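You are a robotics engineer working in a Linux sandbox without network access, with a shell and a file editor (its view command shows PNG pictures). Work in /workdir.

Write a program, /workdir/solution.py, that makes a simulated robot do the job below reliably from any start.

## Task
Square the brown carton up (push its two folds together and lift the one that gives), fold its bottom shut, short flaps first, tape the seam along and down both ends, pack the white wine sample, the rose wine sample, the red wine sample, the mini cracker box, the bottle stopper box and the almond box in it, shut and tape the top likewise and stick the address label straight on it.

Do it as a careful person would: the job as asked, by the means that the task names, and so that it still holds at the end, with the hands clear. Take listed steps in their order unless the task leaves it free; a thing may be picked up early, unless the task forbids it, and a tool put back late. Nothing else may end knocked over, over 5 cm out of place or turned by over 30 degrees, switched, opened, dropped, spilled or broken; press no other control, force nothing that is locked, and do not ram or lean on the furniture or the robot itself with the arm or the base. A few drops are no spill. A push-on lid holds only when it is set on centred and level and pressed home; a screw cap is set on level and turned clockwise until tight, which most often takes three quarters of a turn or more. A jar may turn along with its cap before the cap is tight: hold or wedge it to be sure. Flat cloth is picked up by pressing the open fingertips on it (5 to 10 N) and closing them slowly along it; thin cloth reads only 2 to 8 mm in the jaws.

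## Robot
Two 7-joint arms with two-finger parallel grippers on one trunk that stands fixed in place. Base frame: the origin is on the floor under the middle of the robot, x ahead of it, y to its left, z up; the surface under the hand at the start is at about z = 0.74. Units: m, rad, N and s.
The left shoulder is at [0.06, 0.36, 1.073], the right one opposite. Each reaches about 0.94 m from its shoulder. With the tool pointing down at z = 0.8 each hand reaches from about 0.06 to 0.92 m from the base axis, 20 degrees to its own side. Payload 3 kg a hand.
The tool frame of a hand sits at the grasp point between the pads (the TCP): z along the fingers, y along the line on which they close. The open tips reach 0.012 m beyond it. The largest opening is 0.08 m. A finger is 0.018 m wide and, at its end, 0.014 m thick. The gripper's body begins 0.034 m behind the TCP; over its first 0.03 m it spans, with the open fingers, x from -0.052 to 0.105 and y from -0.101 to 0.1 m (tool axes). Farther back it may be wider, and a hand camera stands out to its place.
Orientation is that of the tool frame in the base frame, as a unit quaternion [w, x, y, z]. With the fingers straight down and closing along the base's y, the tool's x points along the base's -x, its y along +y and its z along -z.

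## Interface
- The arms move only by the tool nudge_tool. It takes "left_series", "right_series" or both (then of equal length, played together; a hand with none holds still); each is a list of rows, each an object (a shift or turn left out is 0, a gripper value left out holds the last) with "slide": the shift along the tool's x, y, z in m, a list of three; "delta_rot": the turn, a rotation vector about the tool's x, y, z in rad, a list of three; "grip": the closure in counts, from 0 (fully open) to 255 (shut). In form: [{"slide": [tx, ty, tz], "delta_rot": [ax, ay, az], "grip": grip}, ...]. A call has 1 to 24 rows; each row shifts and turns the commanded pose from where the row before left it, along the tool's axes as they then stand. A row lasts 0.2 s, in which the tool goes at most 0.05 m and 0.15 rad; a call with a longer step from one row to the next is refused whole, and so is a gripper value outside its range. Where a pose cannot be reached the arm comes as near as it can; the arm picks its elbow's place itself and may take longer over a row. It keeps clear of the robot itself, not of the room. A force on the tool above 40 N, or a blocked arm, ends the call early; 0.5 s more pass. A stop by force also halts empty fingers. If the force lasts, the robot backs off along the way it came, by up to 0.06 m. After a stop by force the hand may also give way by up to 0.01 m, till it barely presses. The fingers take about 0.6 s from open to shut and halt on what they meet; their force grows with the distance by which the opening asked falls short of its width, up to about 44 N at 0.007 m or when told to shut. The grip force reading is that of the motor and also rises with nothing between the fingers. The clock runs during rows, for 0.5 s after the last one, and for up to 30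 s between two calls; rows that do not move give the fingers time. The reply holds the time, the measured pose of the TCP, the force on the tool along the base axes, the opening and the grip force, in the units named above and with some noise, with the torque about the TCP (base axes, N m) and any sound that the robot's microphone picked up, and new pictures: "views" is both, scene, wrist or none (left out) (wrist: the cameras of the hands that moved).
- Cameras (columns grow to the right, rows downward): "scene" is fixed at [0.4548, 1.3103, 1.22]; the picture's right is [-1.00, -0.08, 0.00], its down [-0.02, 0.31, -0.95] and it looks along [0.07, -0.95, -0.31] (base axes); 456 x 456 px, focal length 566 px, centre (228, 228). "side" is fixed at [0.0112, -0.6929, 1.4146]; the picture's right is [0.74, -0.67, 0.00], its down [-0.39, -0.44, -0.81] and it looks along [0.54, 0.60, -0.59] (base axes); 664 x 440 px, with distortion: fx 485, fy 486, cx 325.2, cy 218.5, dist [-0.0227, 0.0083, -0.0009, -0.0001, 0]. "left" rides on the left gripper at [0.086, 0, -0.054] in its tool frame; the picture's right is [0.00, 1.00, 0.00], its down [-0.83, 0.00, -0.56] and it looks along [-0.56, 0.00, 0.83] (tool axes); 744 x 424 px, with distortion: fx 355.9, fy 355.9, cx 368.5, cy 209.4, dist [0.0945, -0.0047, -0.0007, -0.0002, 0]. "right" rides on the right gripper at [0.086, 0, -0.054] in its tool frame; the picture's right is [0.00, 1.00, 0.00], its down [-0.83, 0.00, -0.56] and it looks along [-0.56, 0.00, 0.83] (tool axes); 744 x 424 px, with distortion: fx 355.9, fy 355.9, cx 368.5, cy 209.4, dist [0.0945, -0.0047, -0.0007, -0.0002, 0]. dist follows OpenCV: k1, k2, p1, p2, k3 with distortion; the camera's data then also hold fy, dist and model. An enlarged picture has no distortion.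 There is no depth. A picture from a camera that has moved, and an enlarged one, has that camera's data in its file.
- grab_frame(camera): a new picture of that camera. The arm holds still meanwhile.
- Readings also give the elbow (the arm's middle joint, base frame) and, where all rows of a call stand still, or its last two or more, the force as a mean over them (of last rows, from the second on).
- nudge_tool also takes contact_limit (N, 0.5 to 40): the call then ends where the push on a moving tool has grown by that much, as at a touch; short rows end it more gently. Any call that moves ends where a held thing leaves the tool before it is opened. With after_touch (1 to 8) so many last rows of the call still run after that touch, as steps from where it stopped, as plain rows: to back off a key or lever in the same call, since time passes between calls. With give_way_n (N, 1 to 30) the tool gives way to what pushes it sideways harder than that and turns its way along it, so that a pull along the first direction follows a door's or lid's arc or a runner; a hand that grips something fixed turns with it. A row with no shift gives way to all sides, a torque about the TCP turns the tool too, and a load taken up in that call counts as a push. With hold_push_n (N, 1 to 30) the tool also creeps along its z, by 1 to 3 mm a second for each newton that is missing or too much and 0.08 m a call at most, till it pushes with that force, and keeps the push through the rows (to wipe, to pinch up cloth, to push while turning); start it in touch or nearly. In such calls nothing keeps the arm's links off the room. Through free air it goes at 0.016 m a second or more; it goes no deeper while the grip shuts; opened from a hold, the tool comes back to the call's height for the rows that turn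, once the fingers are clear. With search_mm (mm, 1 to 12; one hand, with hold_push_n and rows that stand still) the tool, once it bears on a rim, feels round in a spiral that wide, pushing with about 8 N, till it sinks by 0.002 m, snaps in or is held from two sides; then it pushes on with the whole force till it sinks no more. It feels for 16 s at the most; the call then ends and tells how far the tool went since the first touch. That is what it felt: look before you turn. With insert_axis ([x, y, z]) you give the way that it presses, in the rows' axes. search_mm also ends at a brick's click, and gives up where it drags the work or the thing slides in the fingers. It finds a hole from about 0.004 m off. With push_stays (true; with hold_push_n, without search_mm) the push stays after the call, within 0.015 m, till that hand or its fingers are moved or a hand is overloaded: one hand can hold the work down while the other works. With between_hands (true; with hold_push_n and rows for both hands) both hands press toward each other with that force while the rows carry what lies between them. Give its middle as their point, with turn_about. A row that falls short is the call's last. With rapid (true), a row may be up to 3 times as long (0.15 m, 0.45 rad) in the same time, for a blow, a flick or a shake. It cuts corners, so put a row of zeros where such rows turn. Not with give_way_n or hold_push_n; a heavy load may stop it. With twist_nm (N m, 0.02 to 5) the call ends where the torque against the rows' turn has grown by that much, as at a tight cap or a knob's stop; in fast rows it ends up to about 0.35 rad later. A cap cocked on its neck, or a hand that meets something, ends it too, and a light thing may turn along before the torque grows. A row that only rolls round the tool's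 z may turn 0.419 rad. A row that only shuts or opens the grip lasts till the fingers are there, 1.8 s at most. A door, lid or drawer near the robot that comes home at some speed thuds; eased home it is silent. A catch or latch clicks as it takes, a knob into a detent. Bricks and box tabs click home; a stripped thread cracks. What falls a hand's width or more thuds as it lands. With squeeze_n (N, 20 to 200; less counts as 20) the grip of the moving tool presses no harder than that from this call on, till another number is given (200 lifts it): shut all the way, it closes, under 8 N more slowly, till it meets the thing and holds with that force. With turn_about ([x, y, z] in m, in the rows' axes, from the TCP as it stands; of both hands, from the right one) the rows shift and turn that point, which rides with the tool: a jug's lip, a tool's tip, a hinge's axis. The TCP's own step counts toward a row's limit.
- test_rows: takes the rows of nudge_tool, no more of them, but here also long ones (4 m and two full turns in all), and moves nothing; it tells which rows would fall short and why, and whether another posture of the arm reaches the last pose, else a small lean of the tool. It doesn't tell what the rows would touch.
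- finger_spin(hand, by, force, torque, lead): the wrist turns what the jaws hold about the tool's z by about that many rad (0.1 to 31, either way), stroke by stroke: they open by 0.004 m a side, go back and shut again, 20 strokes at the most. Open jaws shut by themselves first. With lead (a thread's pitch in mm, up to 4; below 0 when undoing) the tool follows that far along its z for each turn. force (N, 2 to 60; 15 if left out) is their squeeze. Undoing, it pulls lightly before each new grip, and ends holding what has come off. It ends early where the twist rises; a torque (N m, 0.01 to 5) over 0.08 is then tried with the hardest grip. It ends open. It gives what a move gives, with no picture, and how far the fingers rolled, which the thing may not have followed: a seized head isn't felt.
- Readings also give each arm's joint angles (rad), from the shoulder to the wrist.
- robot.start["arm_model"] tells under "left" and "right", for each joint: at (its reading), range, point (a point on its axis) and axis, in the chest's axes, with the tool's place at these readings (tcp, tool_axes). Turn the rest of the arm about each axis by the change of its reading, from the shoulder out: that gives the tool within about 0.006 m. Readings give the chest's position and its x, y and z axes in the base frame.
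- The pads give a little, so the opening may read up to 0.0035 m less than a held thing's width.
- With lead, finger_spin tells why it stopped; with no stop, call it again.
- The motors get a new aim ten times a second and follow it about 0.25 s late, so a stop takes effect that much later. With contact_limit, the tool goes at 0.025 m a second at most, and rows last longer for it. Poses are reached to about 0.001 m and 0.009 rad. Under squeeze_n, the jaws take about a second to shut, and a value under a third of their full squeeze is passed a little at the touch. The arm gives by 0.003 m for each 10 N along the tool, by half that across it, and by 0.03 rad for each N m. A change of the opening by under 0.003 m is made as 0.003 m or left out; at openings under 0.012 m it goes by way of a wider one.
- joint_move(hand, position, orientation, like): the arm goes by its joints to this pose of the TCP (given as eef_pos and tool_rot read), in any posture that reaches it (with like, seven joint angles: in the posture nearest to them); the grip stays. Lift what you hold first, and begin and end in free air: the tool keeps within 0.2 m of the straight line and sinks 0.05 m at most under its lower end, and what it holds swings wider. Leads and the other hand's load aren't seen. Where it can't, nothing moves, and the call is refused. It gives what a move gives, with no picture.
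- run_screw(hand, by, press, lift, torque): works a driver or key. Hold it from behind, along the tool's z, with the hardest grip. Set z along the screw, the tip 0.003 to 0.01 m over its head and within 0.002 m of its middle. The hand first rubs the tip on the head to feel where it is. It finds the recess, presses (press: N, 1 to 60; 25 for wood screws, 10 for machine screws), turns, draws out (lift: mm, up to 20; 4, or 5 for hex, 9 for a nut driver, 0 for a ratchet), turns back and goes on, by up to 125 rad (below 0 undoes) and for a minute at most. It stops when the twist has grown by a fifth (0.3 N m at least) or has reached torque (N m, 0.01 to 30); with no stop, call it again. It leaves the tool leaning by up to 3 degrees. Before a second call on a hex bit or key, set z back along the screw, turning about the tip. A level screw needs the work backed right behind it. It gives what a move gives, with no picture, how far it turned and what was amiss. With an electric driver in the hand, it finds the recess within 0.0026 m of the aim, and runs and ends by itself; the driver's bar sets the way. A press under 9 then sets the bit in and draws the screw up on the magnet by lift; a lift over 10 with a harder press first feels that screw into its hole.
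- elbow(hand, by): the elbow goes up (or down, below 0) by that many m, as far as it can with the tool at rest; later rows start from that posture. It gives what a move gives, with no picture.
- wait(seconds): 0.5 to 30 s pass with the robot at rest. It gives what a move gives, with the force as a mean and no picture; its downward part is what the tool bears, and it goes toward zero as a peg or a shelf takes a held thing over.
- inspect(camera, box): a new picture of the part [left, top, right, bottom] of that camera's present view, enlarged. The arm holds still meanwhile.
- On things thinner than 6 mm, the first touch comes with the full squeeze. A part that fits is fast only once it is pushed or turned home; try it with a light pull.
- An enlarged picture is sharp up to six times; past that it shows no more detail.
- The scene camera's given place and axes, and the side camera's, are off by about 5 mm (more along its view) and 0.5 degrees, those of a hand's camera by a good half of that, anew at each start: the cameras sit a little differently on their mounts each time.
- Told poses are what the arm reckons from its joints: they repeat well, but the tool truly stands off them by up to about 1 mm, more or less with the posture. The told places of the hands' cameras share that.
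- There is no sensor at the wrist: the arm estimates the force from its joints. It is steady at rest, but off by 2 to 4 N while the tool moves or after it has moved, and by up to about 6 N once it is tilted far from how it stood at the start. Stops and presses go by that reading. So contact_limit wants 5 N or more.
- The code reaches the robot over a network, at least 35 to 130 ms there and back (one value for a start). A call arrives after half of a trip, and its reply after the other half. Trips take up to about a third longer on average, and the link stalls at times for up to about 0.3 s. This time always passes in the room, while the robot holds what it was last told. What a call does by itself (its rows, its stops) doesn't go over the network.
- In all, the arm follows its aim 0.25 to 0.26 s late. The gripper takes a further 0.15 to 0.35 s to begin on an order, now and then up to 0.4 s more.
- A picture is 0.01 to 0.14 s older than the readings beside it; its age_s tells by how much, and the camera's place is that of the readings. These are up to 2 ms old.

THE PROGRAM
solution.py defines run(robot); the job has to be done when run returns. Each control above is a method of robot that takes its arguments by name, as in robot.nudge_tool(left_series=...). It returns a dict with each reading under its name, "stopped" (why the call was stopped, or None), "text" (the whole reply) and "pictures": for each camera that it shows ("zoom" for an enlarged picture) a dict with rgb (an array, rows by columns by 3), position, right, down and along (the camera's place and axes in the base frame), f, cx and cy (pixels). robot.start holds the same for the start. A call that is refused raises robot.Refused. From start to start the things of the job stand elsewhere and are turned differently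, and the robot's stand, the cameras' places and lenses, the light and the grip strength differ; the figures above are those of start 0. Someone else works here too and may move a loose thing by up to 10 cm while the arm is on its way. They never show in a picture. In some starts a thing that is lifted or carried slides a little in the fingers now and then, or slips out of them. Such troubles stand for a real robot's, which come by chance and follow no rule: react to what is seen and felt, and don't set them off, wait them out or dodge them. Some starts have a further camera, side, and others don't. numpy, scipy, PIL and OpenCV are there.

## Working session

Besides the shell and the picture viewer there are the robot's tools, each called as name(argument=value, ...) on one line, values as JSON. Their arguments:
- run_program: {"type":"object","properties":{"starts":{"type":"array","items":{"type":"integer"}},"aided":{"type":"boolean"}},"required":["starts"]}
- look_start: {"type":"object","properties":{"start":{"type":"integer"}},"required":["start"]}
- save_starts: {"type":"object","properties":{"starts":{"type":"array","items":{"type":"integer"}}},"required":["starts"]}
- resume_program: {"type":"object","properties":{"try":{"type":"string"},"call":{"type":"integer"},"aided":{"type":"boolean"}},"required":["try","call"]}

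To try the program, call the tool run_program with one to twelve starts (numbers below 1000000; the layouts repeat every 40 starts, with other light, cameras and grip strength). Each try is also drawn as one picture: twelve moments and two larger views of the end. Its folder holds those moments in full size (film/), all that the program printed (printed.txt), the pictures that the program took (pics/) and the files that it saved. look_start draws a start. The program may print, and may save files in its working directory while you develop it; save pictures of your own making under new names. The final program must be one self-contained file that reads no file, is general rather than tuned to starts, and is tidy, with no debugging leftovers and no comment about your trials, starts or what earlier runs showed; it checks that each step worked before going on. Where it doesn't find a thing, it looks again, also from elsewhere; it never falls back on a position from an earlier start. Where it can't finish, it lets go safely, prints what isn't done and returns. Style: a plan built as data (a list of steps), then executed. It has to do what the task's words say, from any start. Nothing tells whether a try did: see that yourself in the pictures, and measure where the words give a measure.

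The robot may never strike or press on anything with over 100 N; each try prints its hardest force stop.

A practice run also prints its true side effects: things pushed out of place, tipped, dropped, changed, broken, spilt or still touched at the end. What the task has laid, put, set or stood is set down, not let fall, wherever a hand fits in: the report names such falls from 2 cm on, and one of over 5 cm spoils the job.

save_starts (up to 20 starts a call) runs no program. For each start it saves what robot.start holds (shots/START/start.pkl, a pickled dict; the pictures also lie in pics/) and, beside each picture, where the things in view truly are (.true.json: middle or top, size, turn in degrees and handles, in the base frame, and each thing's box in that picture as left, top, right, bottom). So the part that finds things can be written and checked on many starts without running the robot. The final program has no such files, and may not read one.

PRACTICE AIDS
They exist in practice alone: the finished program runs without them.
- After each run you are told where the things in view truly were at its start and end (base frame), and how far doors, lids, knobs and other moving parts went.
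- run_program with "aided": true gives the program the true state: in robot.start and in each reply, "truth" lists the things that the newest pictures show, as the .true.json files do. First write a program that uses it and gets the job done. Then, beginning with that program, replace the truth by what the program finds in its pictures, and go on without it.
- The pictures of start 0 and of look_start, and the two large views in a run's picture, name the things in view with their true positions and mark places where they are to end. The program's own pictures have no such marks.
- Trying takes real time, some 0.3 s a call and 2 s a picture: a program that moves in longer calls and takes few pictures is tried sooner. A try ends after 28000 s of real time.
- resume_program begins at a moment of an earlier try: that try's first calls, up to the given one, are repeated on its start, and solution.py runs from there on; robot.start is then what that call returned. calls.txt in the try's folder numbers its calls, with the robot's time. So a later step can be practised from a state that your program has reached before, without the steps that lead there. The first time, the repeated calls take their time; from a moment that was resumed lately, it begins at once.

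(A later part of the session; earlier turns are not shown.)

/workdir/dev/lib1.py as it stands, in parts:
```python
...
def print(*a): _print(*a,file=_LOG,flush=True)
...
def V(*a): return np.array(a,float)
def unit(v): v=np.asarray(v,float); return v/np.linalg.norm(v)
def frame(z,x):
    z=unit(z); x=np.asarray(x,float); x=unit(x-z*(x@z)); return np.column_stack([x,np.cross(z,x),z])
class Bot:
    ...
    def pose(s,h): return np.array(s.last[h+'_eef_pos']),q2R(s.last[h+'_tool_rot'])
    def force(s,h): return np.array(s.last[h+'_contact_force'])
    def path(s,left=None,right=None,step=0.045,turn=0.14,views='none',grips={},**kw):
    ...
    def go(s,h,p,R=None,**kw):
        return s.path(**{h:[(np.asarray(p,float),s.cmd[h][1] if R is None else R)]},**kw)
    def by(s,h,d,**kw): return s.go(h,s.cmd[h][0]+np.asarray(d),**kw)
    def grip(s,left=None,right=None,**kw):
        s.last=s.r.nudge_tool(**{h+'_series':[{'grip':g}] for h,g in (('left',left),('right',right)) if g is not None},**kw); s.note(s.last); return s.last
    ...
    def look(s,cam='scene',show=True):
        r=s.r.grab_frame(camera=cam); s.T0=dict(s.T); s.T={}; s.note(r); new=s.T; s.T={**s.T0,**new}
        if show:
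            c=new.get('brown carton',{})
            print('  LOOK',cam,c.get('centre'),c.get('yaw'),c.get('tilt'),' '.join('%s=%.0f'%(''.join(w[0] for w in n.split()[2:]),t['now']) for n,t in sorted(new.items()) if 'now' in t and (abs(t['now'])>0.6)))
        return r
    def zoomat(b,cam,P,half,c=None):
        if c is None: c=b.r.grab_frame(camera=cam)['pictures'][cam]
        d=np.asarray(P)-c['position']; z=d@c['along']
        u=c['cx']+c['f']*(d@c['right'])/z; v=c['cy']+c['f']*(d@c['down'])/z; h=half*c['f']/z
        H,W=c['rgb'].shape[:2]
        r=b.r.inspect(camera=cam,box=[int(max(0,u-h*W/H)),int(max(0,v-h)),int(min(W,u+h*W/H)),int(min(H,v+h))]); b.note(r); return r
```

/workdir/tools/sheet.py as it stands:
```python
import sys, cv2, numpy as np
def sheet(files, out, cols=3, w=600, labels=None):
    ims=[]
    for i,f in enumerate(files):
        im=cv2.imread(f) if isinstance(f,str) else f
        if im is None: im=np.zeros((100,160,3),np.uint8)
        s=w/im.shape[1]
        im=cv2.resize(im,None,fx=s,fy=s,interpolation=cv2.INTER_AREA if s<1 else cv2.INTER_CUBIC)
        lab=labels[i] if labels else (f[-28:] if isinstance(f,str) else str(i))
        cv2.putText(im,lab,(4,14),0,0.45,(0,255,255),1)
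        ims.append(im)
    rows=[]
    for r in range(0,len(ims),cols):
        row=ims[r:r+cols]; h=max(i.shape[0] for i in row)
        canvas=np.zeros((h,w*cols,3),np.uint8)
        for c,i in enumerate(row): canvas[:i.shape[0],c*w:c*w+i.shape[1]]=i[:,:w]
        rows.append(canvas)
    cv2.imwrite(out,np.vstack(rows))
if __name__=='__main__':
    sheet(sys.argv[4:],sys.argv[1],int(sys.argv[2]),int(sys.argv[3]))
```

```bash
cd /workdir; cat > dev/e4.py <<'EOF'
def run(robot):
    b=Bot(robot)
    c=b.T['brown carton']; a=D(c['yaw']); X=V(math.cos(a),math.sin(a),0); Y=np.cross(Z,X); C=V(*c['centre'][:2],0.74)
    b.grip(100,100)
    FL=C-0.12*X; FR=C+0.29*X
    def RH(t,cam): return frame(-Z*math.cos(D(t))+X*math.sin(D(t)),cam*(X*math.cos(D(t))+Z*math.sin(D(t))))
    RL=RH(8,-1); RR=RH(5,1)
    b.path(left=[(FL-0.025*X+0.15*Z,RL)],right=[(FR+0.018*X+0.15*Z,RR)])
    b.path(left=[(FL-0.025*X+0.05*Z,RL)],right=[(FR+0.018*X+0.05*Z,RR)])
    b.path(left=[(FL-0.015*X+0.013*Z,RL)],right=[(FR+0.018*X+0.014*Z,RR)],step=0.004)
    b.by('right',-0.04*X,contact_limit=8,step=0.002)
    b.by('right',-0.008*X+0.006*Z,step=0.002); b.look('right')
    for i in range(8):
        if b.T['brown carton back wall']['now']<177.5: break
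        b.by('right',-0.003*X,step=0.002); b.look('right')
    p0=b.pose('right')[0]; t0=3
    u=lambda t: X*math.cos(D(t))+Z*math.sin(D(t))
    b.path(right=[(p0+0.17*(u(t)-u(t0))-X*0.008*(1-t/34),RR) for t in np.linspace(3,32,10)[1:]])
    b.look('scene'); print(b.force('left'),b.pose('left')[0])
    c=b.T['brown carton']; C=V(*c['centre'][:2],0.74); FL=C-0.12*X+0.003*Z; PV=C+0.12*X+0.003*Z
    def right(t,pre=0.004):
        R=RH(np.interp(t,[32,70,90,130],[5,40,45,65]),1); F=PV+(0.17-pre)*u(t)+0.002*Z
        return (F+0.0095*R[:,0]+np.interp(t,[32,60],[-0.004,0.002])*R[:,2],R)
    pl=b.cmd['left'][0]
    def left(t): return (pl-X*np.interp(t,[32,70],[0.003,0.007])+Z*np.interp(t,[32,70],[0,0.002]),RH(np.interp(t,[32,70],[8,22]),-1))
    for lo,hi in ((32,52),(52,65),(65,78),(78,90)):
        ts=np.linspace(lo,hi,8)[1:]
        b.path(right=[right(t) for t in ts],left=[left(t) for t in ts]); b.look('side')
    b.by('left',-0.03*X+0.01*Z); b.look('side');b.go('left',V(0.45,0.5,1.0))
    c=b.T['brown carton']; C=V(*c['centre'][:2],0.74); PV=C+0.12*X+0.003*Z
    b.path(right=[right(t) for t in np.linspace(90,110,8)]); b.look('side')
    b.path(right=[right(t) for t in np.linspace(110,130,8)]); b.look('side')
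    b.path(right=[right(t) for t in np.linspace(130,90,12)]); b.look('side')
    b.path(right=[right(t,0) for t in np.linspace(90,70,12)]); b.look('side')
    b.by('right',0.1*X+0.03*Z); b.look('side')
EOF
cat dev/lib1.py dev/e4.py > solution.py
```

```text
(no output)
```

run_program(starts=[7], aided=true)

```text
start 7: the program ran to its end; ended at 41 s after 34 calls; force stops 0; side effects: none; picture: runs/012_start7/film.png
truly, at the start (base frame, m): brown carton middle [0.593, 0.024, 0.742], turned -100.0 degrees; white wine sample middle [0.623, 0.329, 0.758], turned -35.0 degrees; brown carton inside top [0.549, 0.032, 0.828], turned -100.0 degrees; rose wine sample middle [0.821, -0.024, 0.758], turned 86.0 degrees; red wine sample middle [0.719, 0.226, 0.758], turned 1.0 degrees; mini cracker box middle [0.539, 0.413, 0.757], turned 88.0 degrees; bottle stopper box middle [0.423, 0.128, 0.756], turned 70.0 degrees; almond box middle [0.734, 0.352, 0.755], turned 167.0 degrees; address label middle [0.539, -0.576, 0.815], turned -90.0 degrees; brown carton back wall middle [0.563, -0.143, 0.752], turned to 178.0 degrees (shut 90.0, open 0.0); brown carton right wall middle [0.557, -0.178, 0.745], turned to 2.0 degrees (shut 90.0, open 0.0); brown carton back bottom flap middle [0.471, -0.126, 0.752], turned to 0.0 degrees (shut 90.0, open 0.0); brown carton right bottom flap middle [0.468, -0.161, 0.745], turned to -0.0 degrees (shut 90.0, open 0.0); brown carton back top flap middle [0.655, -0.16, 0.752], turned to 0.0 degrees (shut 90.0, open 0.0); brown carton right top flap middle [0.645, -0.193, 0.745], turned to -0.0 degrees (shut 90.0, open 0.0); brown carton left bottom flap middle [0.511, 0.075, 0.749], turned to 0.0 degrees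 (shut 90.0, open 0.0)
truly, at the end (base frame, m): brown carton middle [0.582, -0.027, 0.742], turned -100.0 degrees; white wine sample middle [0.625, 0.336, 0.758], turned -31.0 degrees; rose wine sample middle [0.821, -0.024, 0.758], turned 86.0 degrees; red wine sample middle [0.719, 0.226, 0.758], turned 1.0 degrees; mini cracker box middle [0.539, 0.413, 0.757], turned 88.0 degrees; bottle stopper box middle [0.423, 0.128, 0.756], turned 70.0 degrees; almond box middle [0.734, 0.352, 0.755], turned 167.0 degrees; address label middle [0.539, -0.576, 0.815], turned -90.0 degrees; brown carton right wall middle [0.556, -0.168, 0.826], turned to 75.5 degrees (shut 90.0, open 0.0); brown carton right top flap middle [0.645, -0.184, 0.825], turned to -0.0 degrees (shut 90.0, open 0.0); brown carton right bottom flap middle [0.468, -0.152, 0.825], turned to -0.0 degrees (shut 90.0, open 0.0); brown carton back wall middle [0.574, -0.069, 0.91], turned to 104.5 degrees (shut 90.0, open 0.0); red tape gun middle [0.57, -0.406, 0.769], turned -3.0 degrees; brown carton back top flap middle [0.667, -0.085, 0.91], turned to 0.0 degrees (shut 90.0, open 0.0); brown carton back bottom flap middle [0.482, -0.052, 0.91], turned to 0.0 degrees (shut 90.0, open 0.0); brown carton front top flap middle [0.674, -0.044, 0.742], turned to 0.1 degrees (shut 90.0, open 0.0)
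truly, parts that move: brown carton back wall turns from 90 (shut) to 0 (open) degrees: 178 at the start, 45 to 178 on the way, 104.5 at the end; brown carton right wall turns from 90 (shut) to 0 (open) degrees: 2 at the start, 2 to 135 on the way, 75.5 at the end; brown carton back bottom flap turns from 90 (shut) to 0 (open) degrees: 0 at the start, 0 to 0 on the way, 0 at the end; brown carton right bottom flap turns from 90 (shut) to 0 (open) degrees: -0 at the start, -0 to -0 on the way, -0 at the end; brown carton back top flap turns from 90 (shut) to 0 (open) degrees: 0 at the start, 0 to 0 on the way, 0 at the end; brown carton right top flap turns from 90 (shut) to 0 (open) degrees: -0 at the start, -0 to -0 on the way, -0 at the end; brown carton left bottom flap turns from 90 (shut) to 0 (open) degrees: 0 at the start, 0 to 0 on the way, 0 at the end; brown carton left wall turns from 90 (shut) to 0 (open) degrees: 2 at the start, 2 to 102.1 on the way, 101.1 at the end
```

```bash
cd /workdir; R=$(ls -d runs/*|tail -1); tail -n +14 $R/log.txt; python3 tools/sheet.py view/a.png 4 400 $(ls $R/pics/*side.png | tail -n +2)
```

```text
 17.2 r [ 0.5483 -0.2326  0.8416] err [-0.2 -2.6  1.6] 0.003 F [-1.6, -8.9, 2.4] w 0.049  
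  LOOK scene [0.594, 0.036, 0.742] -100.0 0 bw=147 lw=33 rw=33
[ 0.4  8.3 -1.3] [0.6175 0.1647 0.7535]
 19.3 l [0.6183 0.168  0.7541] err [1. 6. 0.] 0.010 F [-0.4, 6.6, -1.2] w 0.049  
 19.3 r [ 0.5544 -0.1938  0.8835] err [ 0.5 -2.3  4.2] 0.002 F [-3.7, -8.2, 8.5] w 0.049  
  LOOK side [0.594, 0.038, 0.743] -100.0 1 bw=128 lw=52 rw=52
 21.5 l [0.6179 0.1692 0.7545] err [ 0.3  5.9 -0.2] 0.012 F [0.7, 4.5, -1.6] w 0.049  
 21.5 r [ 0.5604 -0.1616  0.9048] err [ 1.  -1.6  5.5] 0.002 F [-1.5, -9.0, 13.4] w 0.049  
  LOOK side [0.594, 0.038, 0.744] -100.0 1 bw=115 lw=65 rw=65
 23.6 l [0.6192 0.1725 0.7566] err [1.5 8.7 1.6] 0.007 F [0.3, 10.4, 1.3] w 0.049  
 23.6 r [ 0.5665 -0.1271  0.918 ] err [ 0.8 -2.7  5.8] 0.006 F [-4.8, -8.7, 13.9] w 0.049  
  LOOK side [0.595, 0.038, 0.745] -100.0 2 bw=102 lw=78 rw=78
 25.8 l [0.6177 0.1687 0.755 ] err [0.  4.9 0. ] 0.002 F [0.3, 4.3, -1.1] w 0.049  
 25.8 r [ 0.5723 -0.0892  0.9207] err [0.5 1.  4.4] 0.005 F [-0.6, -1.9, 10.7] w 0.049  
  LOOK side [0.588, 0.004, 0.745] -100.0 1 bw=78 lw=102 rw=102
 26.6 l [0.6223 0.196  0.7659] err [-0.6  2.6  0.9] 0.004 F [-1.0, -2.0, -1.0] w 0.049  
  LOOK side [0.588, 0.005, 0.742] -100.0 0 bw=79 lw=101 rw=101
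 29.3 l [0.4497 0.5014 1.0022] err [-0.3  1.4  2.2] 0.003 F [0.4, -2.5, -3.1] w 0.049  
 31.5 r [ 0.5768 -0.0585  0.9164] err [1.  5.7 8.8] 0.048 F [-1.8, 6.9, 19.1] w 0.049 [0.703, 0.784, 0.017, 1.358, -0.546, 1.761, -0.564] 
  LOOK side [0.588, 0.005, 0.742] -100.0 0 bw=68 rw=112
 33.8 r [ 0.5882 -0.0122  0.8899] err [ 3.5  1.6 10. ] 0.041 F [-2.4, -5.7, 24.4] w 0.049 [0.81, 1.218, -0.044, 0.717, -0.6, 2.112, -0.675] 
  LOOK side [0.589, -0.008, 0.742] -100.0 0 bw=45 rw=135
 36.9 r [ 0.5656 -0.1208  0.9172] err [-0.2  0.4  0.9] 0.009 F [0.6, 5.0, 4.3] w 0.049  
  LOOK side [0.582, -0.027, 0.742] -100.0 0 bw=78 rw=102
 40.0 r [ 0.5561 -0.1777  0.9143] err [0.5 1.2 5. ] 0.005 F [-2.5, 2.0, 13.8] w 0.049  
  LOOK side [0.582, -0.027, 0.742] -100.0 0 bw=97 rw=83
 41.2 r [ 0.5379 -0.2773  0.94  ] err [-0.3  0.1  0.7] 0.003 F [-0.8, 0.9, 1.1] w 0.049  
  LOOK side [0.582, -0.027, 0.742] -100.0 0 bw=104 rw=76
```

View /workdir/view/a.png

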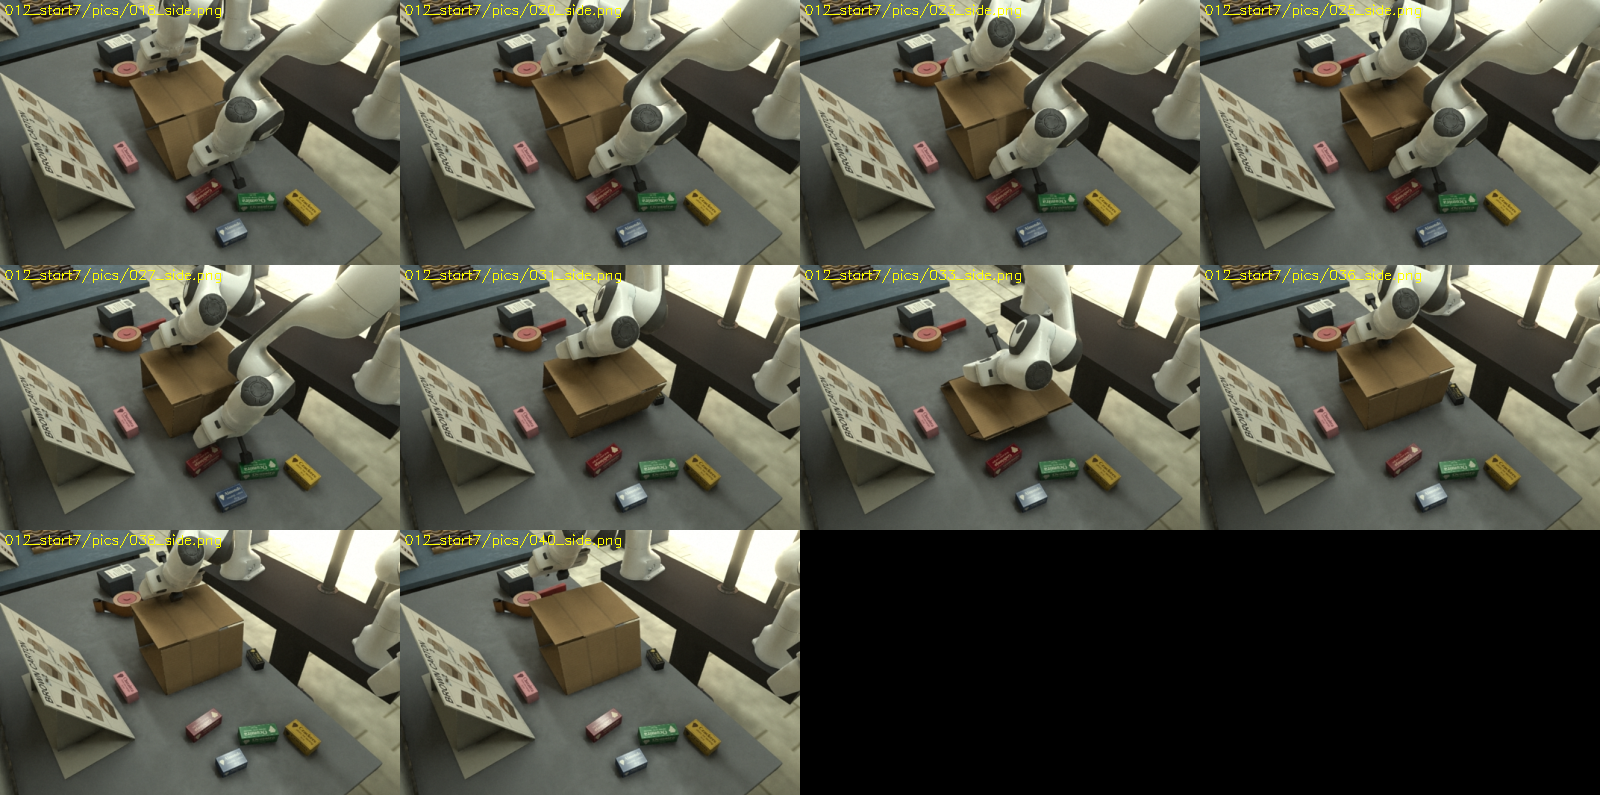

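```bash
cd /workdir
ls runs/003_start0/pics runs/004_start0/pics | grep png | tr '\n' ' '; python3 - <<'EOF'
import json,glob
for s in range(30):
    for f in glob.glob(f'/workdir/shots/{s}/pics/*.true.json'):
        for t in json.load(open(f))['things']:
            if 'gun' in t['name'] or 'feeder' in t['name'] or 'tape' in t['name']: print(s,t)
EOF
```

```text
000_left.png 000_right.png 000_scene.png 000_side.png 001_zoom.png 002_zoom.png 003_zoom.png 004_zoom.png 005_zoom.png 006_right.png 007_zoom.png 008_right.png 009_right.png 011_right.png 012_right.png 000_left.png 000_right.png 000_scene.png 000_side.png 001_right.png 002_zoom.png 003_zoom.png 007_right.png 008_zoom.png 010_right.png 011_zoom.png 015_right.png 016_zoom.png 021_right.png 022_zoom.png 1 {'name': 'red tape gun', 'centre': [0.64, -0.373, 0.769], 'size': [0.307, 0.125, 0.058], 'yaw': 20.0, 'tilt': 0, 'foot_top_z': [0.74, 0.798], 'handles': [[0.558, -0.421, 0.769]], 'box': [377, 243, 452, 307]}
1 {'name': 'red tape gun', 'centre': [0.64, -0.373, 0.769], 'size': [0.307, 0.125, 0.058], 'yaw': 20.0, 'tilt': 0, 'foot_top_z': [0.74, 0.798], 'handles': [[0.558, -0.421, 0.769]], 'box': [274, 257, 375, 330]}
1 {'name': 'red tape gun', 'centre': [0.64, -0.373, 0.769], 'size': [0.307, 0.125, 0.058], 'yaw': 20.0, 'tilt': 0, 'foot_top_z': [0.74, 0.798], 'handles': [[0.558, -0.421, 0.769]], 'box': [111, -16, 304, 228]}
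1 {'name': 'red tape gun', 'centre': [0.64, -0.373, 0.769], 'size': [0.307, 0.125, 0.058], 'yaw': 20.0, 'tilt': 0, 'foot_top_z': [0.74, 0.798], 'handles': [[0.558, -0.421, 0.769]]}
2 {'name': 'red tape gun', 'centre': [0.583, -0.296, 0.769], 'size': [0.307, 0.125, 0.058], 'yaw': -6.0, 'tilt': 0, 'foot_top_z': [0.74, 0.798], 'handles': [[0.488, -0.304, 0.769]], 'box': [421, 131, 527, 217]}
2 {'name': 'red tape gun', 'centre': [0.583, -0.296, 0.769], 'size': [0.307, 0.125, 0.058], 'yaw': -6.0, 'tilt': 0, 'foot_top_z': [0.74, 0.798], 'handles': [[0.488, -0.304, 0.769]], 'box': [174, 277, 357, 344]}
2 {'name': 'red tape gun', 'centre': [0.583, -0.296, 0.769], 'size': [0.307, 0.125, 0.058], 'yaw': -6.0, 'tilt': 0, 'foot_top_z': [0.74, 0.798], 'handles': [[0.488, -0.304, 0.769]], 'box': [84, -18, 293, 187]}
2 {'name': 'red tape gun', 'centre': [0.583, -0.296, 0.769], 'size': [0.307, 0.125, 0.058], 'yaw': -6.0, 'tilt': 0, 'foot_top_z': [0.74, 0.798], 'handles': [[0.488, -0.304, 0.769]]}
6 {'name': 'red tape gun', 'centre': [0.532, -0.358, 0.769], 'size': [0.307, 0.125, 0.058], 'yaw': -6.0, 'tilt': 0, 'foot_top_z': [0.74, 0.798], 'handles': [[0.437, -0.365, 0.769]], 'box': [221, 89, 328, 140]}
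6 {'name': 'red tape gun', 'centre': [0.532, -0.358, 0.769], 'size': [0.307, 0.125, 0.058], 'yaw': -6.0, 'tilt': 0, 'foot_top_z': [0.74, 0.798], 'handles': [[0.437, -0.365, 0.769]], 'box': [229, 177, 338, 210]}
6 {'name': 'red tape gun', 'centre': [0.532, -0.358, 0.769], 'size': [0.307, 0.125, 0.058], 'yaw': -6.0, 'tilt': 0, 'foot_top_z': [0.74, 0.798], 'handles': [[0.437, -0.365, 0.769]], 'box': [78, -18, 268, 265]}
6 {'name': 'red tape gun', 'centre': [0.532, -0.358, 0.769], 'size': [0.307, 0.125, 0.058], 'yaw': -6.0, 'tilt': 0, 'foot_top_z': [0.74, 0.798], 'handles': [[0.437, -0.365, 0.769]]}
8 {'name': 'red tape gun', 'centre': [0.674, -0.146, 0.769], 'size': [0.307, 0.125, 0.058], 'yaw': 0.0, 'tilt': 0, 'foot_top_z': [0.74, 0.798], 'handles': [[0.581, -0.163, 0.769]], 'box': [357, 144, 399, 166]}
8 {'name': 'red tape gun', 'centre': [0.674, -0.146, 0.769], 'size': [0.307, 0.125, 0.058], 'yaw': 0.0, 'tilt': 0, 'foot_top_z': [0.74, 0.798], 'handles': [[0.581, -0.163, 0.769]], 'box': [243, 264, 416, 314]}
8 {'name': 'red tape gun', 'centre': [0.674, -0.146, 0.769], 'size': [0.307, 0.125, 0.058], 'yaw': 0.0, 'tilt': 0, 'foot_top_z': [0.74, 0.798], 'handles': [[0.581, -0.163, 0.769]], 'box': [123, 65, 288, 314]}
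8 {'name': 'red tape gun', 'centre': [0.674, -0.146, 0.769], 'size': [0.307, 0.125, 0.058], 'yaw': 0.0, 'tilt': 0, 'foot_top_z': [0.74, 0.798], 'handles': [[0.581, -0.163, 0.769]], 'box': [-42, 291, 19, 387]}
9 {'name': 'red tape gun', 'centre': [0.633, -0.173, 0.769], 'size': [0.307, 0.125, 0.058], 'yaw': 6.0, 'tilt': 0, 'foot_top_z': [0.74, 0.798], 'handles': [[0.542, -0.201, 0.769]], 'box': [197, 102, 312, 154]}
9 {'name': 'red tape gun', 'centre': [0.633, -0.173, 0.769], 'size': [0.307, 0.125, 0.058], 'yaw': 6.0, 'tilt': 0, 'foot_top_z': [0.74, 0.798], 'handles': [[0.542, -0.201, 0.769]], 'box': [206, 277, 357, 327]}
9 {'name': 'red tape gun', 'centre': [0.633, -0.173, 0.769], 'size': [0.307, 0.125, 0.058], 'yaw': 6.0, 'tilt': 0, 'foot_top_z': [0.74, 0.798], 'handles': [[0.542, -0.201, 0.769]], 'box': [137, 86, 312, 353]}
9 {'name': 'red tape gun', 'centre': [0.633, -0.173, 0.769], 'size': [0.307, 0.125, 0.058], 'yaw': 6.0, 'tilt': 0, 'foot_top_z': [0.74, 0.798], 'handles': [[0.542, -0.201, 0.769]]}
10 {'name': 'red tape gun', 'centre': [0.522, -0.204, 0.769], 'size': [0.307, 0.125, 0.058], 'yaw': -20.0, 'tilt': 0, 'foot_top_z': [0.74, 0.798], 'handles': [[0.428, -0.188, 0.769]], 'box': [339, 70, 440, 125]}
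10 {'name': 'red tape gun', 'centre': [0.522, -0.204, 0.769], 'size': [0.307, 0.125, 0.058], 'yaw': -20.0, 'tilt': 0, 'foot_top_z': [0.74, 0.798], 'handles': [[0.428, -0.188, 0.769]], 'box': [282, 188, 376, 233]}
10 {'name': 'red tape gun', 'centre': [0.522, -0.204, 0.769], 'size': [0.307, 0.125, 0.058], 'yaw': -20.0, 'tilt': 0, 'foot_top_z': [0.74, 0.798], 'handles': [[0.428, -0.188, 0.769]], 'box': [78, -18, 260, 267]}
10 {'name': 'red tape gun', 'centre': [0.522, -0.204, 0.769], 'size': [0.307, 0.125, 0.058], 'yaw': -20.0, 'tilt': 0, 'foot_top_z': [0.74, 0.798], 'handles': [[0.428, -0.188, 0.769]]}
11 {'name': 'red tape gun', 'centre': [0.666, -0.283, 0.769], 'size': [0.307, 0.125, 0.058], 'yaw': -7.0, 'tilt': 0, 'foot_top_z': [0.74, 0.798], 'handles': [[0.571, -0.288, 0.769]], 'box': [339, 267, 508, 340]}
11 {'name': 'red tape gun', 'centre': [0.666, -0.283, 0.769], 'size': [0.307, 0.125, 0.058], 'yaw': -7.0, 'tilt': 0, 'foot_top_z': [0.74, 0.798], 'handles': [[0.571, -0.288, 0.769]], 'box': [194, 181, 284, 212]}
11 {'name': 'red tape gun', 'centre': [0.666, -0.283, 0.769], 'size': [0.307, 0.125, 0.058], 'yaw': -7.0, 'tilt': 0, 'foot_top_z': [0.74, 0.798], 'handles': [[0.571, -0.288, 0.769]], 'box': [177, -13, 301, 237]}
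11 {'name': 'red tape gun', 'centre': [0.666, -0.283, 0.769], 'size': [0.307, 0.125, 0.058], 'yaw': -7.0, 'tilt': 0, 'foot_top_z': [0.74, 0.798], 'handles': [[0.571, -0.288, 0.769]]}
12 {'name': 'red tape gun', 'centre': [0.619, -0.336, 0.769], 'size': [0.307, 0.125, 0.058], 'yaw': -11.0, 'tilt': 0, 'foot_top_z': [0.74, 0.798], 'handles': [[0.524, -0.335, 0.769]], 'box': [231, 114, 342, 157]}
12 {'name': 'red tape gun', 'centre': [0.619, -0.336, 0.769], 'size': [0.307, 0.125, 0.058], 'yaw': -11.0, 'tilt': 0, 'foot_top_z': [0.74, 0.798], 'handles': [[0.524, -0.335, 0.769]], 'box': [176, 257, 384, 319]}
12 {'name': 'red tape gun', 'centre': [0.619, -0.336, 0.769], 'size': [0.307, 0.125, 0.058], 'yaw': -11.0, 'tilt': 0, 'foot_top_z': [0.74, 0.798], 'handles': [[0.524, -0.335, 0.769]], 'box': [209, -11, 346, 284]}
12 {'name': 'red tape gun', 'centre': [0.619, -0.336, 0.769], 'size': [0.307, 0.125, 0.058], 'yaw': -11.0, 'tilt': 0, 'foot_top_z': [0.74, 0.798], 'handles': [[0.524, -0.335, 0.769]]}
13 {'name': 'red tape gun', 'centre': [0.635, -0.343, 0.769], 'size': [0.307, 0.125, 0.058], 'yaw': -15.0, 'tilt': 0, 'foot_top_z': [0.74, 0.798], 'handles': [[0.54, -0.336, 0.769]], 'box': [324, 252, 437, 309]}
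13 {'name': 'red tape gun', 'centre': [0.635, -0.343, 0.769], 'size': [0.307, 0.125, 0.058], 'yaw': -15.0, 'tilt': 0, 'foot_top_z': [0.74, 0.798], 'handles': [[0.54, -0.336, 0.769]], 'box': [219, 176, 291, 207]}
13 {'name': 'red tape gun', 'centre': [0.635, -0.343, 0.769], 'size': [0.307, 0.125, 0.058], 'yaw': -15.0, 'tilt': 0, 'foot_top_z': [0.74, 0.798], 'handles': [[0.54, -0.336, 0.769]], 'box': [22, -22, 195, 252]}
13 {'name': 'red tape gun', 'centre': [0.635, -0.343, 0.769], 'size': [0.307, 0.125, 0.058], 'yaw': -15.0, 'tilt': 0, 'foot_top_z': [0.74, 0.798], 'handles': [[0.54, -0.336, 0.769]]}
14 {'name': 'red tape gun', 'centre': [0.719, -0.028, 0.769], 'size': [0.307, 0.125, 0.058], 'yaw': -7.0, 'tilt': 0, 'foot_top_z': [0.74, 0.798], 'handles': [[0.624, -0.033, 0.769]], 'box': [332, 133, 399, 175]}
14 {'name': 'label feeder', 'centre': [0.748, -0.243, 0.777], 'size': [0.12, 0.118, 0.075], 'yaw': -77.0, 'tilt': 0, 'foot_top_z': [0.74, 0.815], 'box': [358, 109, 392, 144]}
14 {'name': 'red tape gun', 'centre': [0.719, -0.028, 0.769], 'size': [0.307, 0.125, 0.058], 'yaw': -7.0, 'tilt': 0, 'foot_top_z': [0.74, 0.798], 'handles': [[0.624, -0.033, 0.769]], 'box': [220, 139, 321, 184]}
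14 {'name': 'label feeder', 'centre': [0.748, -0.243, 0.777], 'size': [0.12, 0.118, 0.075], 'yaw': -77.0, 'tilt': 0, 'foot_top_z': [0.74, 0.815], 'box': [257, 118, 306, 158]}
14 {'name': 'red tape gun', 'centre': [0.719, -0.028, 0.769], 'size': [0.307, 0.125, 0.058], 'yaw': -7.0, 'tilt': 0, 'foot_top_z': [0.74, 0.798], 'handles': [[0.624, -0.033, 0.769]], 'box': [256, 101, 368, 347]}
14 {'name': 'label feeder', 'centre': [0.748, -0.243, 0.777], 'size': [0.12, 0.118, 0.075], 'yaw': -77.0, 'tilt': 0, 'foot_top_z': [0.74, 0.815], 'box': [-3, 206, 207, 344]}
14 {'name': 'red tape gun', 'centre': [0.719, -0.028, 0.769], 'size': [0.307, 0.125, 0.058], 'yaw': -7.0, 'tilt': 0, 'foot_top_z': [0.74, 0.798], 'handles': [[0.624, -0.033, 0.769]], 'box': [-44, 264, 75, 410]}
14 {'name': 'label feeder', 'centre': [0.748, -0.243, 0.777], 'size': [0.12, 0.118, 0.075], 'yaw': -77.0, 'tilt': 0, 'foot_top_z': [0.74, 0.815]}
17 {'name': 'red tape gun', 'centre': [0.637, -0.262, 0.769], 'size': [0.307, 0.125, 0.058], 'yaw': 5.0, 'tilt': 0, 'foot_top_z': [0.74, 0.798], 'handles': [[0.545, -0.287, 0.769]], 'box': [372, 92, 479, 155]}
17 {'name': 'label feeder', 'centre': [0.692, -0.413, 0.777], 'size': [0.12, 0.118, 0.075], 'yaw': -85.0, 'tilt': 0, 'foot_top_z': [0.74, 0.815], 'box': [397, 67, 459, 122]}
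17 {'name': 'red tape gun', 'centre': [0.637, -0.262, 0.769], 'size': [0.307, 0.125, 0.058], 'yaw': 5.0, 'tilt': 0, 'foot_top_z': [0.74, 0.798], 'handles': [[0.545, -0.287, 0.769]], 'box': [257, 280, 358, 369]}
17 {'name': 'label feeder', 'centre': [0.692, -0.413, 0.777], 'size': [0.12, 0.118, 0.075], 'yaw': -85.0, 'tilt': 0, 'foot_top_z': [0.74, 0.815], 'box': [339, 292, 428, 377]}
17 {'name': 'red tape gun', 'centre': [0.637, -0.262, 0.769], 'size': [0.307, 0.125, 0.058], 'yaw': 5.0, 'tilt': 0, 'foot_top_z': [0.74, 0.798], 'handles': [[0.545, -0.287, 0.769]], 'box': [131, -15, 302, 257]}
17 {'name': 'label feeder', 'centre': [0.692, -0.413, 0.777], 'size': [0.12, 0.118, 0.075], 'yaw': -85.0, 'tilt': 0, 'foot_top_z': [0.74, 0.815], 'box': [-39, 91, 173, 240]}
17 {'name': 'red tape gun', 'centre': [0.637, -0.262, 0.769], 'size': [0.307, 0.125, 0.058], 'yaw': 5.0, 'tilt': 0, 'foot_top_z': [0.74, 0.798], 'handles': [[0.545, -0.287, 0.769]]}
17 {'name': 'label feeder', 'centre': [0.692, -0.413, 0.777], 'size': [0.12, 0.118, 0.075], 'yaw': -85.0, 'tilt': 0, 'foot_top_z': [0.74, 0.815]}
19 {'name': 'red tape gun', 'centre': [0.525, -0.238, 0.769], 'size': [0.307, 0.125, 0.058], 'yaw': -5.0, 'tilt': 0, 'foot_top_z': [0.74, 0.798], 'handles': [[0.431, -0.247, 0.769]], 'box': [260, 96, 364, 140]}
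19 {'name': 'red tape gun', 'centre': [0.525, -0.238, 0.769], 'size': [0.307, 0.125, 0.058], 'yaw': -5.0, 'tilt': 0, 'foot_top_z': [0.74, 0.798], 'handles': [[0.431, -0.247, 0.769]], 'box': [154, 164, 252, 193]}
19 {'name': 'red tape gun', 'centre': [0.525, -0.238, 0.769], 'size': [0.307, 0.125, 0.058], 'yaw': -5.0, 'tilt': 0, 'foot_top_z': [0.74, 0.798], 'handles': [[0.431, -0.247, 0.769]], 'box': [131, 27, 274, 302]}
19 {'name': 'red tape gun', 'centre': [0.525, -0.238, 0.769], 'size': [0.307, 0.125, 0.058], 'yaw': -5.0, 'tilt': 0, 'foot_top_z': [0.74, 0.798], 'handles': [[0.431, -0.247, 0.769]]}
20 {'name': 'red tape gun', 'centre': [0.628, -0.375, 0.769], 'size': [0.307, 0.125, 0.058], 'yaw': -1.0, 'tilt': 0, 'foot_top_z': [0.74, 0.798], 'handles': [[0.534, -0.39, 0.769]], 'box': [334, 226, 457, 298]}
20 {'name': 'red tape gun', 'centre': [0.628, -0.375, 0.769], 'size': [0.307, 0.125, 0.058], 'yaw': -1.0, 'tilt': 0, 'foot_top_z': [0.74, 0.798], 'handles': [[0.534, -0.39, 0.769]], 'box': [223, 175, 336, 214]}
20 {'name': 'red tape gun', 'centre': [0.628, -0.375, 0.769], 'size': [0.307, 0.125, 0.058], 'yaw': -1.0, 'tilt': 0, 'foot_top_z': [0.74, 0.798], 'handles': [[0.534, -0.39, 0.769]], 'box': [149, -14, 302, 254]}
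20 {'name': 'red tape gun', 'centre': [0.628, -0.375, 0.769], 'size': [0.307, 0.125, 0.058], 'yaw': -1.0, 'tilt': 0, 'foot_top_z': [0.74, 0.798], 'handles': [[0.534, -0.39, 0.769]]}
24 {'name': 'red tape gun', 'centre': [0.636, -0.045, 0.769], 'size': [0.307, 0.125, 0.058], 'yaw': 12.0, 'tilt': 0, 'foot_top_z': [0.74, 0.798], 'handles': [[0.548, -0.081, 0.769]], 'box': [284, 99, 350, 141]}
24 {'name': 'red tape gun', 'centre': [0.636, -0.045, 0.769], 'size': [0.307, 0.125, 0.058], 'yaw': 12.0, 'tilt': 0, 'foot_top_z': [0.74, 0.798], 'handles': [[0.548, -0.081, 0.769]], 'box': [245, 263, 390, 332]}
24 {'name': 'red tape gun', 'centre': [0.636, -0.045, 0.769], 'size': [0.307, 0.125, 0.058], 'yaw': 12.0, 'tilt': 0, 'foot_top_z': [0.74, 0.798], 'handles': [[0.548, -0.081, 0.769]], 'box': [140, 78, 315, 334]}
24 {'name': 'red tape gun', 'centre': [0.636, -0.045, 0.769], 'size': [0.307, 0.125, 0.058], 'yaw': 12.0, 'tilt': 0, 'foot_top_z': [0.74, 0.798], 'handles': [[0.548, -0.081, 0.769]], 'box': [-42, 262, 84, 393]}
26 {'name': 'red tape gun', 'centre': [0.722, -0.266, 0.769], 'size': [0.307, 0.125, 0.058], 'yaw': 14.0, 'tilt': 0, 'foot_top_z': [0.74, 0.798], 'handles': [[0.635, -0.306, 0.769]], 'box': [96, 119, 200, 208]}
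26 {'name': 'red tape gun', 'centre': [0.722, -0.266, 0.769], 'size': [0.307, 0.125, 0.058], 'yaw': 14.0, 'tilt': 0, 'foot_top_z': [0.74, 0.798], 'handles': [[0.635, -0.306, 0.769]], 'box': [264, 262, 354, 324]}
26 {'name': 'red tape gun', 'centre': [0.722, -0.266, 0.769], 'size': [0.307, 0.125, 0.058], 'yaw': 14.0, 'tilt': 0, 'foot_top_z': [0.74, 0.798], 'handles': [[0.635, -0.306, 0.769]], 'box': [88, 113, 299, 359]}
26 {'name': 'red tape gun', 'centre': [0.722, -0.266, 0.769], 'size': [0.307, 0.125, 0.058], 'yaw': 14.0, 'tilt': 0, 'foot_top_z': [0.74, 0.798], 'handles': [[0.635, -0.306, 0.769]]}
28 {'name': 'red tape gun', 'centre': [0.678, -0.314, 0.769], 'size': [0.307, 0.125, 0.058], 'yaw': -17.0, 'tilt': 0, 'foot_top_z': [0.74, 0.798], 'handles': [[0.584, -0.303, 0.769]], 'box': [347, 71, 423, 130]}
28 {'name': 'red tape gun', 'centre': [0.678, -0.314, 0.769], 'size': [0.307, 0.125, 0.058], 'yaw': -17.0, 'tilt': 0, 'foot_top_z': [0.74, 0.798], 'handles': [[0.584, -0.303, 0.769]], 'box': [157, 157, 271, 194]}
28 {'name': 'red tape gun', 'centre': [0.678, -0.314, 0.769], 'size': [0.307, 0.125, 0.058], 'yaw': -17.0, 'tilt': 0, 'foot_top_z': [0.74, 0.798], 'handles': [[0.584, -0.303, 0.769]], 'box': [74, -18, 266, 271]}
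28 {'name': 'red tape gun', 'centre': [0.678, -0.314, 0.769], 'size': [0.307, 0.125, 0.058], 'yaw': -17.0, 'tilt': 0, 'foot_top_z': [0.74, 0.798], 'handles': [[0.584, -0.303, 0.769]]}
```

```bash
cd /workdir; python3 tools/sheet.py view/a.png 2 744 runs/004_start0/pics/{001_right,002_zoom,003_zoom,008_zoom}.png runs/003_start0/pics/{006_right,007_zoom}.png
```

```text
(no output)
```

View /workdir/view/a.png

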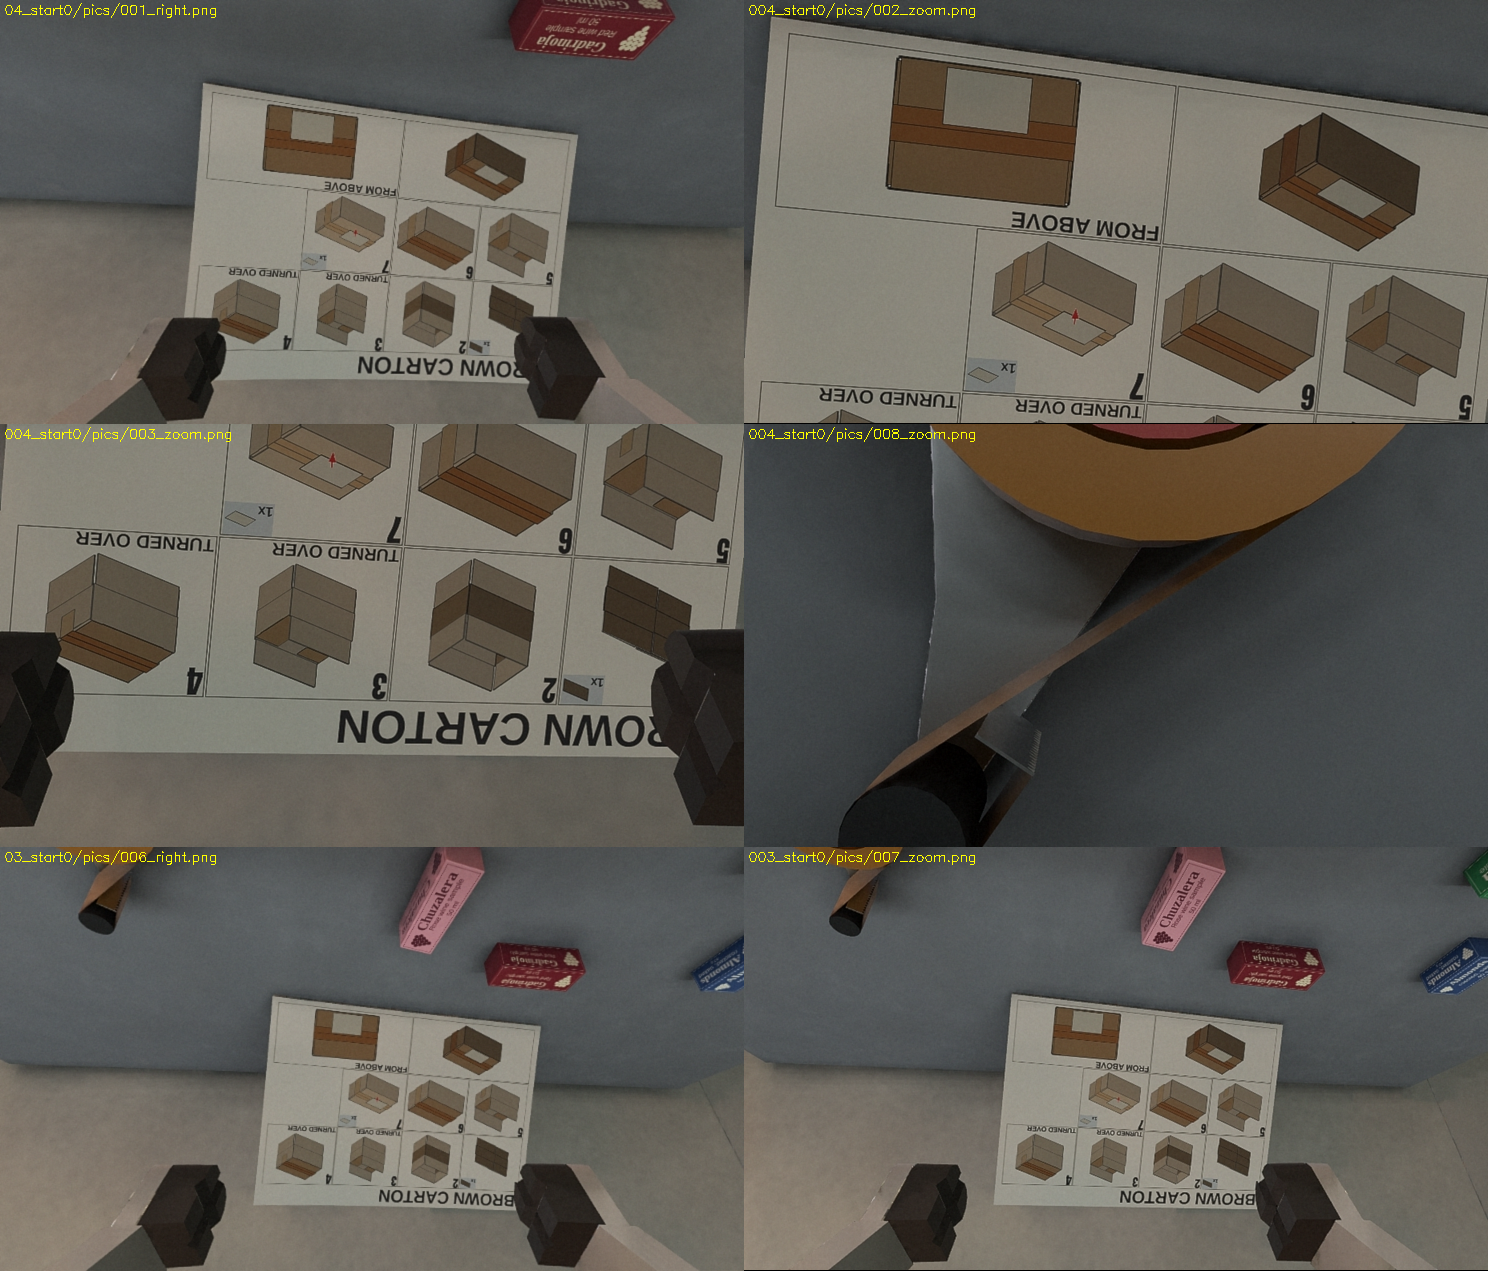

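```bash
cd /workdir; cat >> dev/lib1.py <<'EOF'
CAMP=V(0.086,0,-0.054); CAMZ=V(-0.5592,0,0.829)
def campose(P,along,up):
    """tool pose that puts the wrist camera at P looking along; up = direction of the picture's top"""
    along=unit(along); up=unit(np.asarray(up,float)-along*(np.asarray(up,float)@along))
    Rc=np.column_stack([np.cross(-up,along),-up,along])
    Ct=np.column_stack([V(0,1,0),V(-0.829,0,-0.5592),CAMZ]); R=Rc@Ct.T
    u,_,vt=np.linalg.svd(R); R=u@vt
    return np.asarray(P,float)-R@CAMP,R
EOF
cat > dev/e5.py <<'EOF'
def run(robot):
    b=Bot(robot)
    G=V(0.57,-0.406,0.769); a=D(-3); gx=V(math.cos(a),math.sin(a),0); gy=np.cross(Z,gx)
    for P in (G+0.3*Z,G+0.13*gx+0.2*Z,G-0.08*gx+0.2*Z):
        b.go('right',*campose(P,-Z,-gx)); r=b.look('right'); print(b.T.get('red tape gun'))
        if P[0]>0.6: b.zoomat('right',G+0.125*gx,0.045,r['pictures']['right'])
    for d in (unit(gy-0.8*Z),unit(-gy-0.8*Z)):
        b.go('right',*campose(G+0.3*Z,-Z,-gx))
        b.go('right',*campose(G+0.03*gx-0.28*d,d,-gx)); r=b.look('right');  b.zoomat('right',G+0.125*gx,0.045,r['pictures']['right'])
EOF
cat dev/lib1.py dev/e5.py > solution.py; cat tools/ortho.py; cat runs/012_start7/pics/009_right.json | head -c 900
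```

```text
import pickle,sys,numpy as np,cv2
sys.path.insert(0,'tools'); from sheet import sheet
def proj(c,P):
    d=P-c['position']; z=d@c['along']; x=d@c['right']/z; y=d@c['down']/z
    k=c.get('dist',np.zeros(5)); r2=x*x+y*y; g=1+k[0]*r2+k[1]*r2*r2
    u=c['cx']+c['f']*(x*g+2*k[2]*x*y+k[3]*(r2+2*x*x)); v=c['cy']+c.get('fy',c['f'])*(y*g+k[2]*(r2+2*y*y)+2*k[3]*x*y)
    bad=(z<0.01)|(r2>2.5); u[bad]=-1; v[bad]=-1
    return u,v
def ortho(c,res=0.004):
    xs=np.arange(1.25,0.15,-res); ys=np.arange(0.95,-0.95,-res)
    P=np.stack([*np.meshgrid(xs,ys,indexing='ij'),np.full((len(xs),len(ys)),0.745)],-1)
    u,v=proj(c,P); return cv2.remap(c['rgb'][...,::-1].copy(),u.astype('f4'),v.astype('f4'),cv2.INTER_LINEAR)
if __name__=='__main__':
    ims=[];L=[]
    for s in sys.argv[1:]:
        st=pickle.load(open(f'shots/{s}/start.pkl','rb')); o=None
        for n in ('side','scene'):
            i=ortho(st['pictures'][n])
            if o is None: o=i
            else:
                g=o.astype(int); m=(g.sum(2)==0)|((g.min(2)>135)&(i.sum(2)>0)); o[m]=i[m]
        for x in (0.3,0.6,0.9): cv2.line(o,(0,int((1.25-x)/0.004)),(999,int((1.25-x)/0.004)),(255,255,0),1)
        for y in (-.6,-.3,0,.3,.6): cv2.line(o,(int((0.95-y)/0.004),0),(int((0.95-y)/0.004),999),(255,255,0),1)
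        ims.append(o);L.append(s)
    sheet(ims,'view/a.png',4,440,L)
{"position": [0.5293, -0.3388, 0.8212], "right": [-0.9848, 0.1738, 0.0012], "down": [0.1524, 0.8605, 0.4862], "along": [0.0834, 0.479, -0.8739], "f": 355.9, "cx": 368.5, "cy": 209.4, "fy": 355.9, "dist": [0.0945, -0.0047, -0.0007, -0.0002, 0], "model": "radial", "age_s": 0.031}
```

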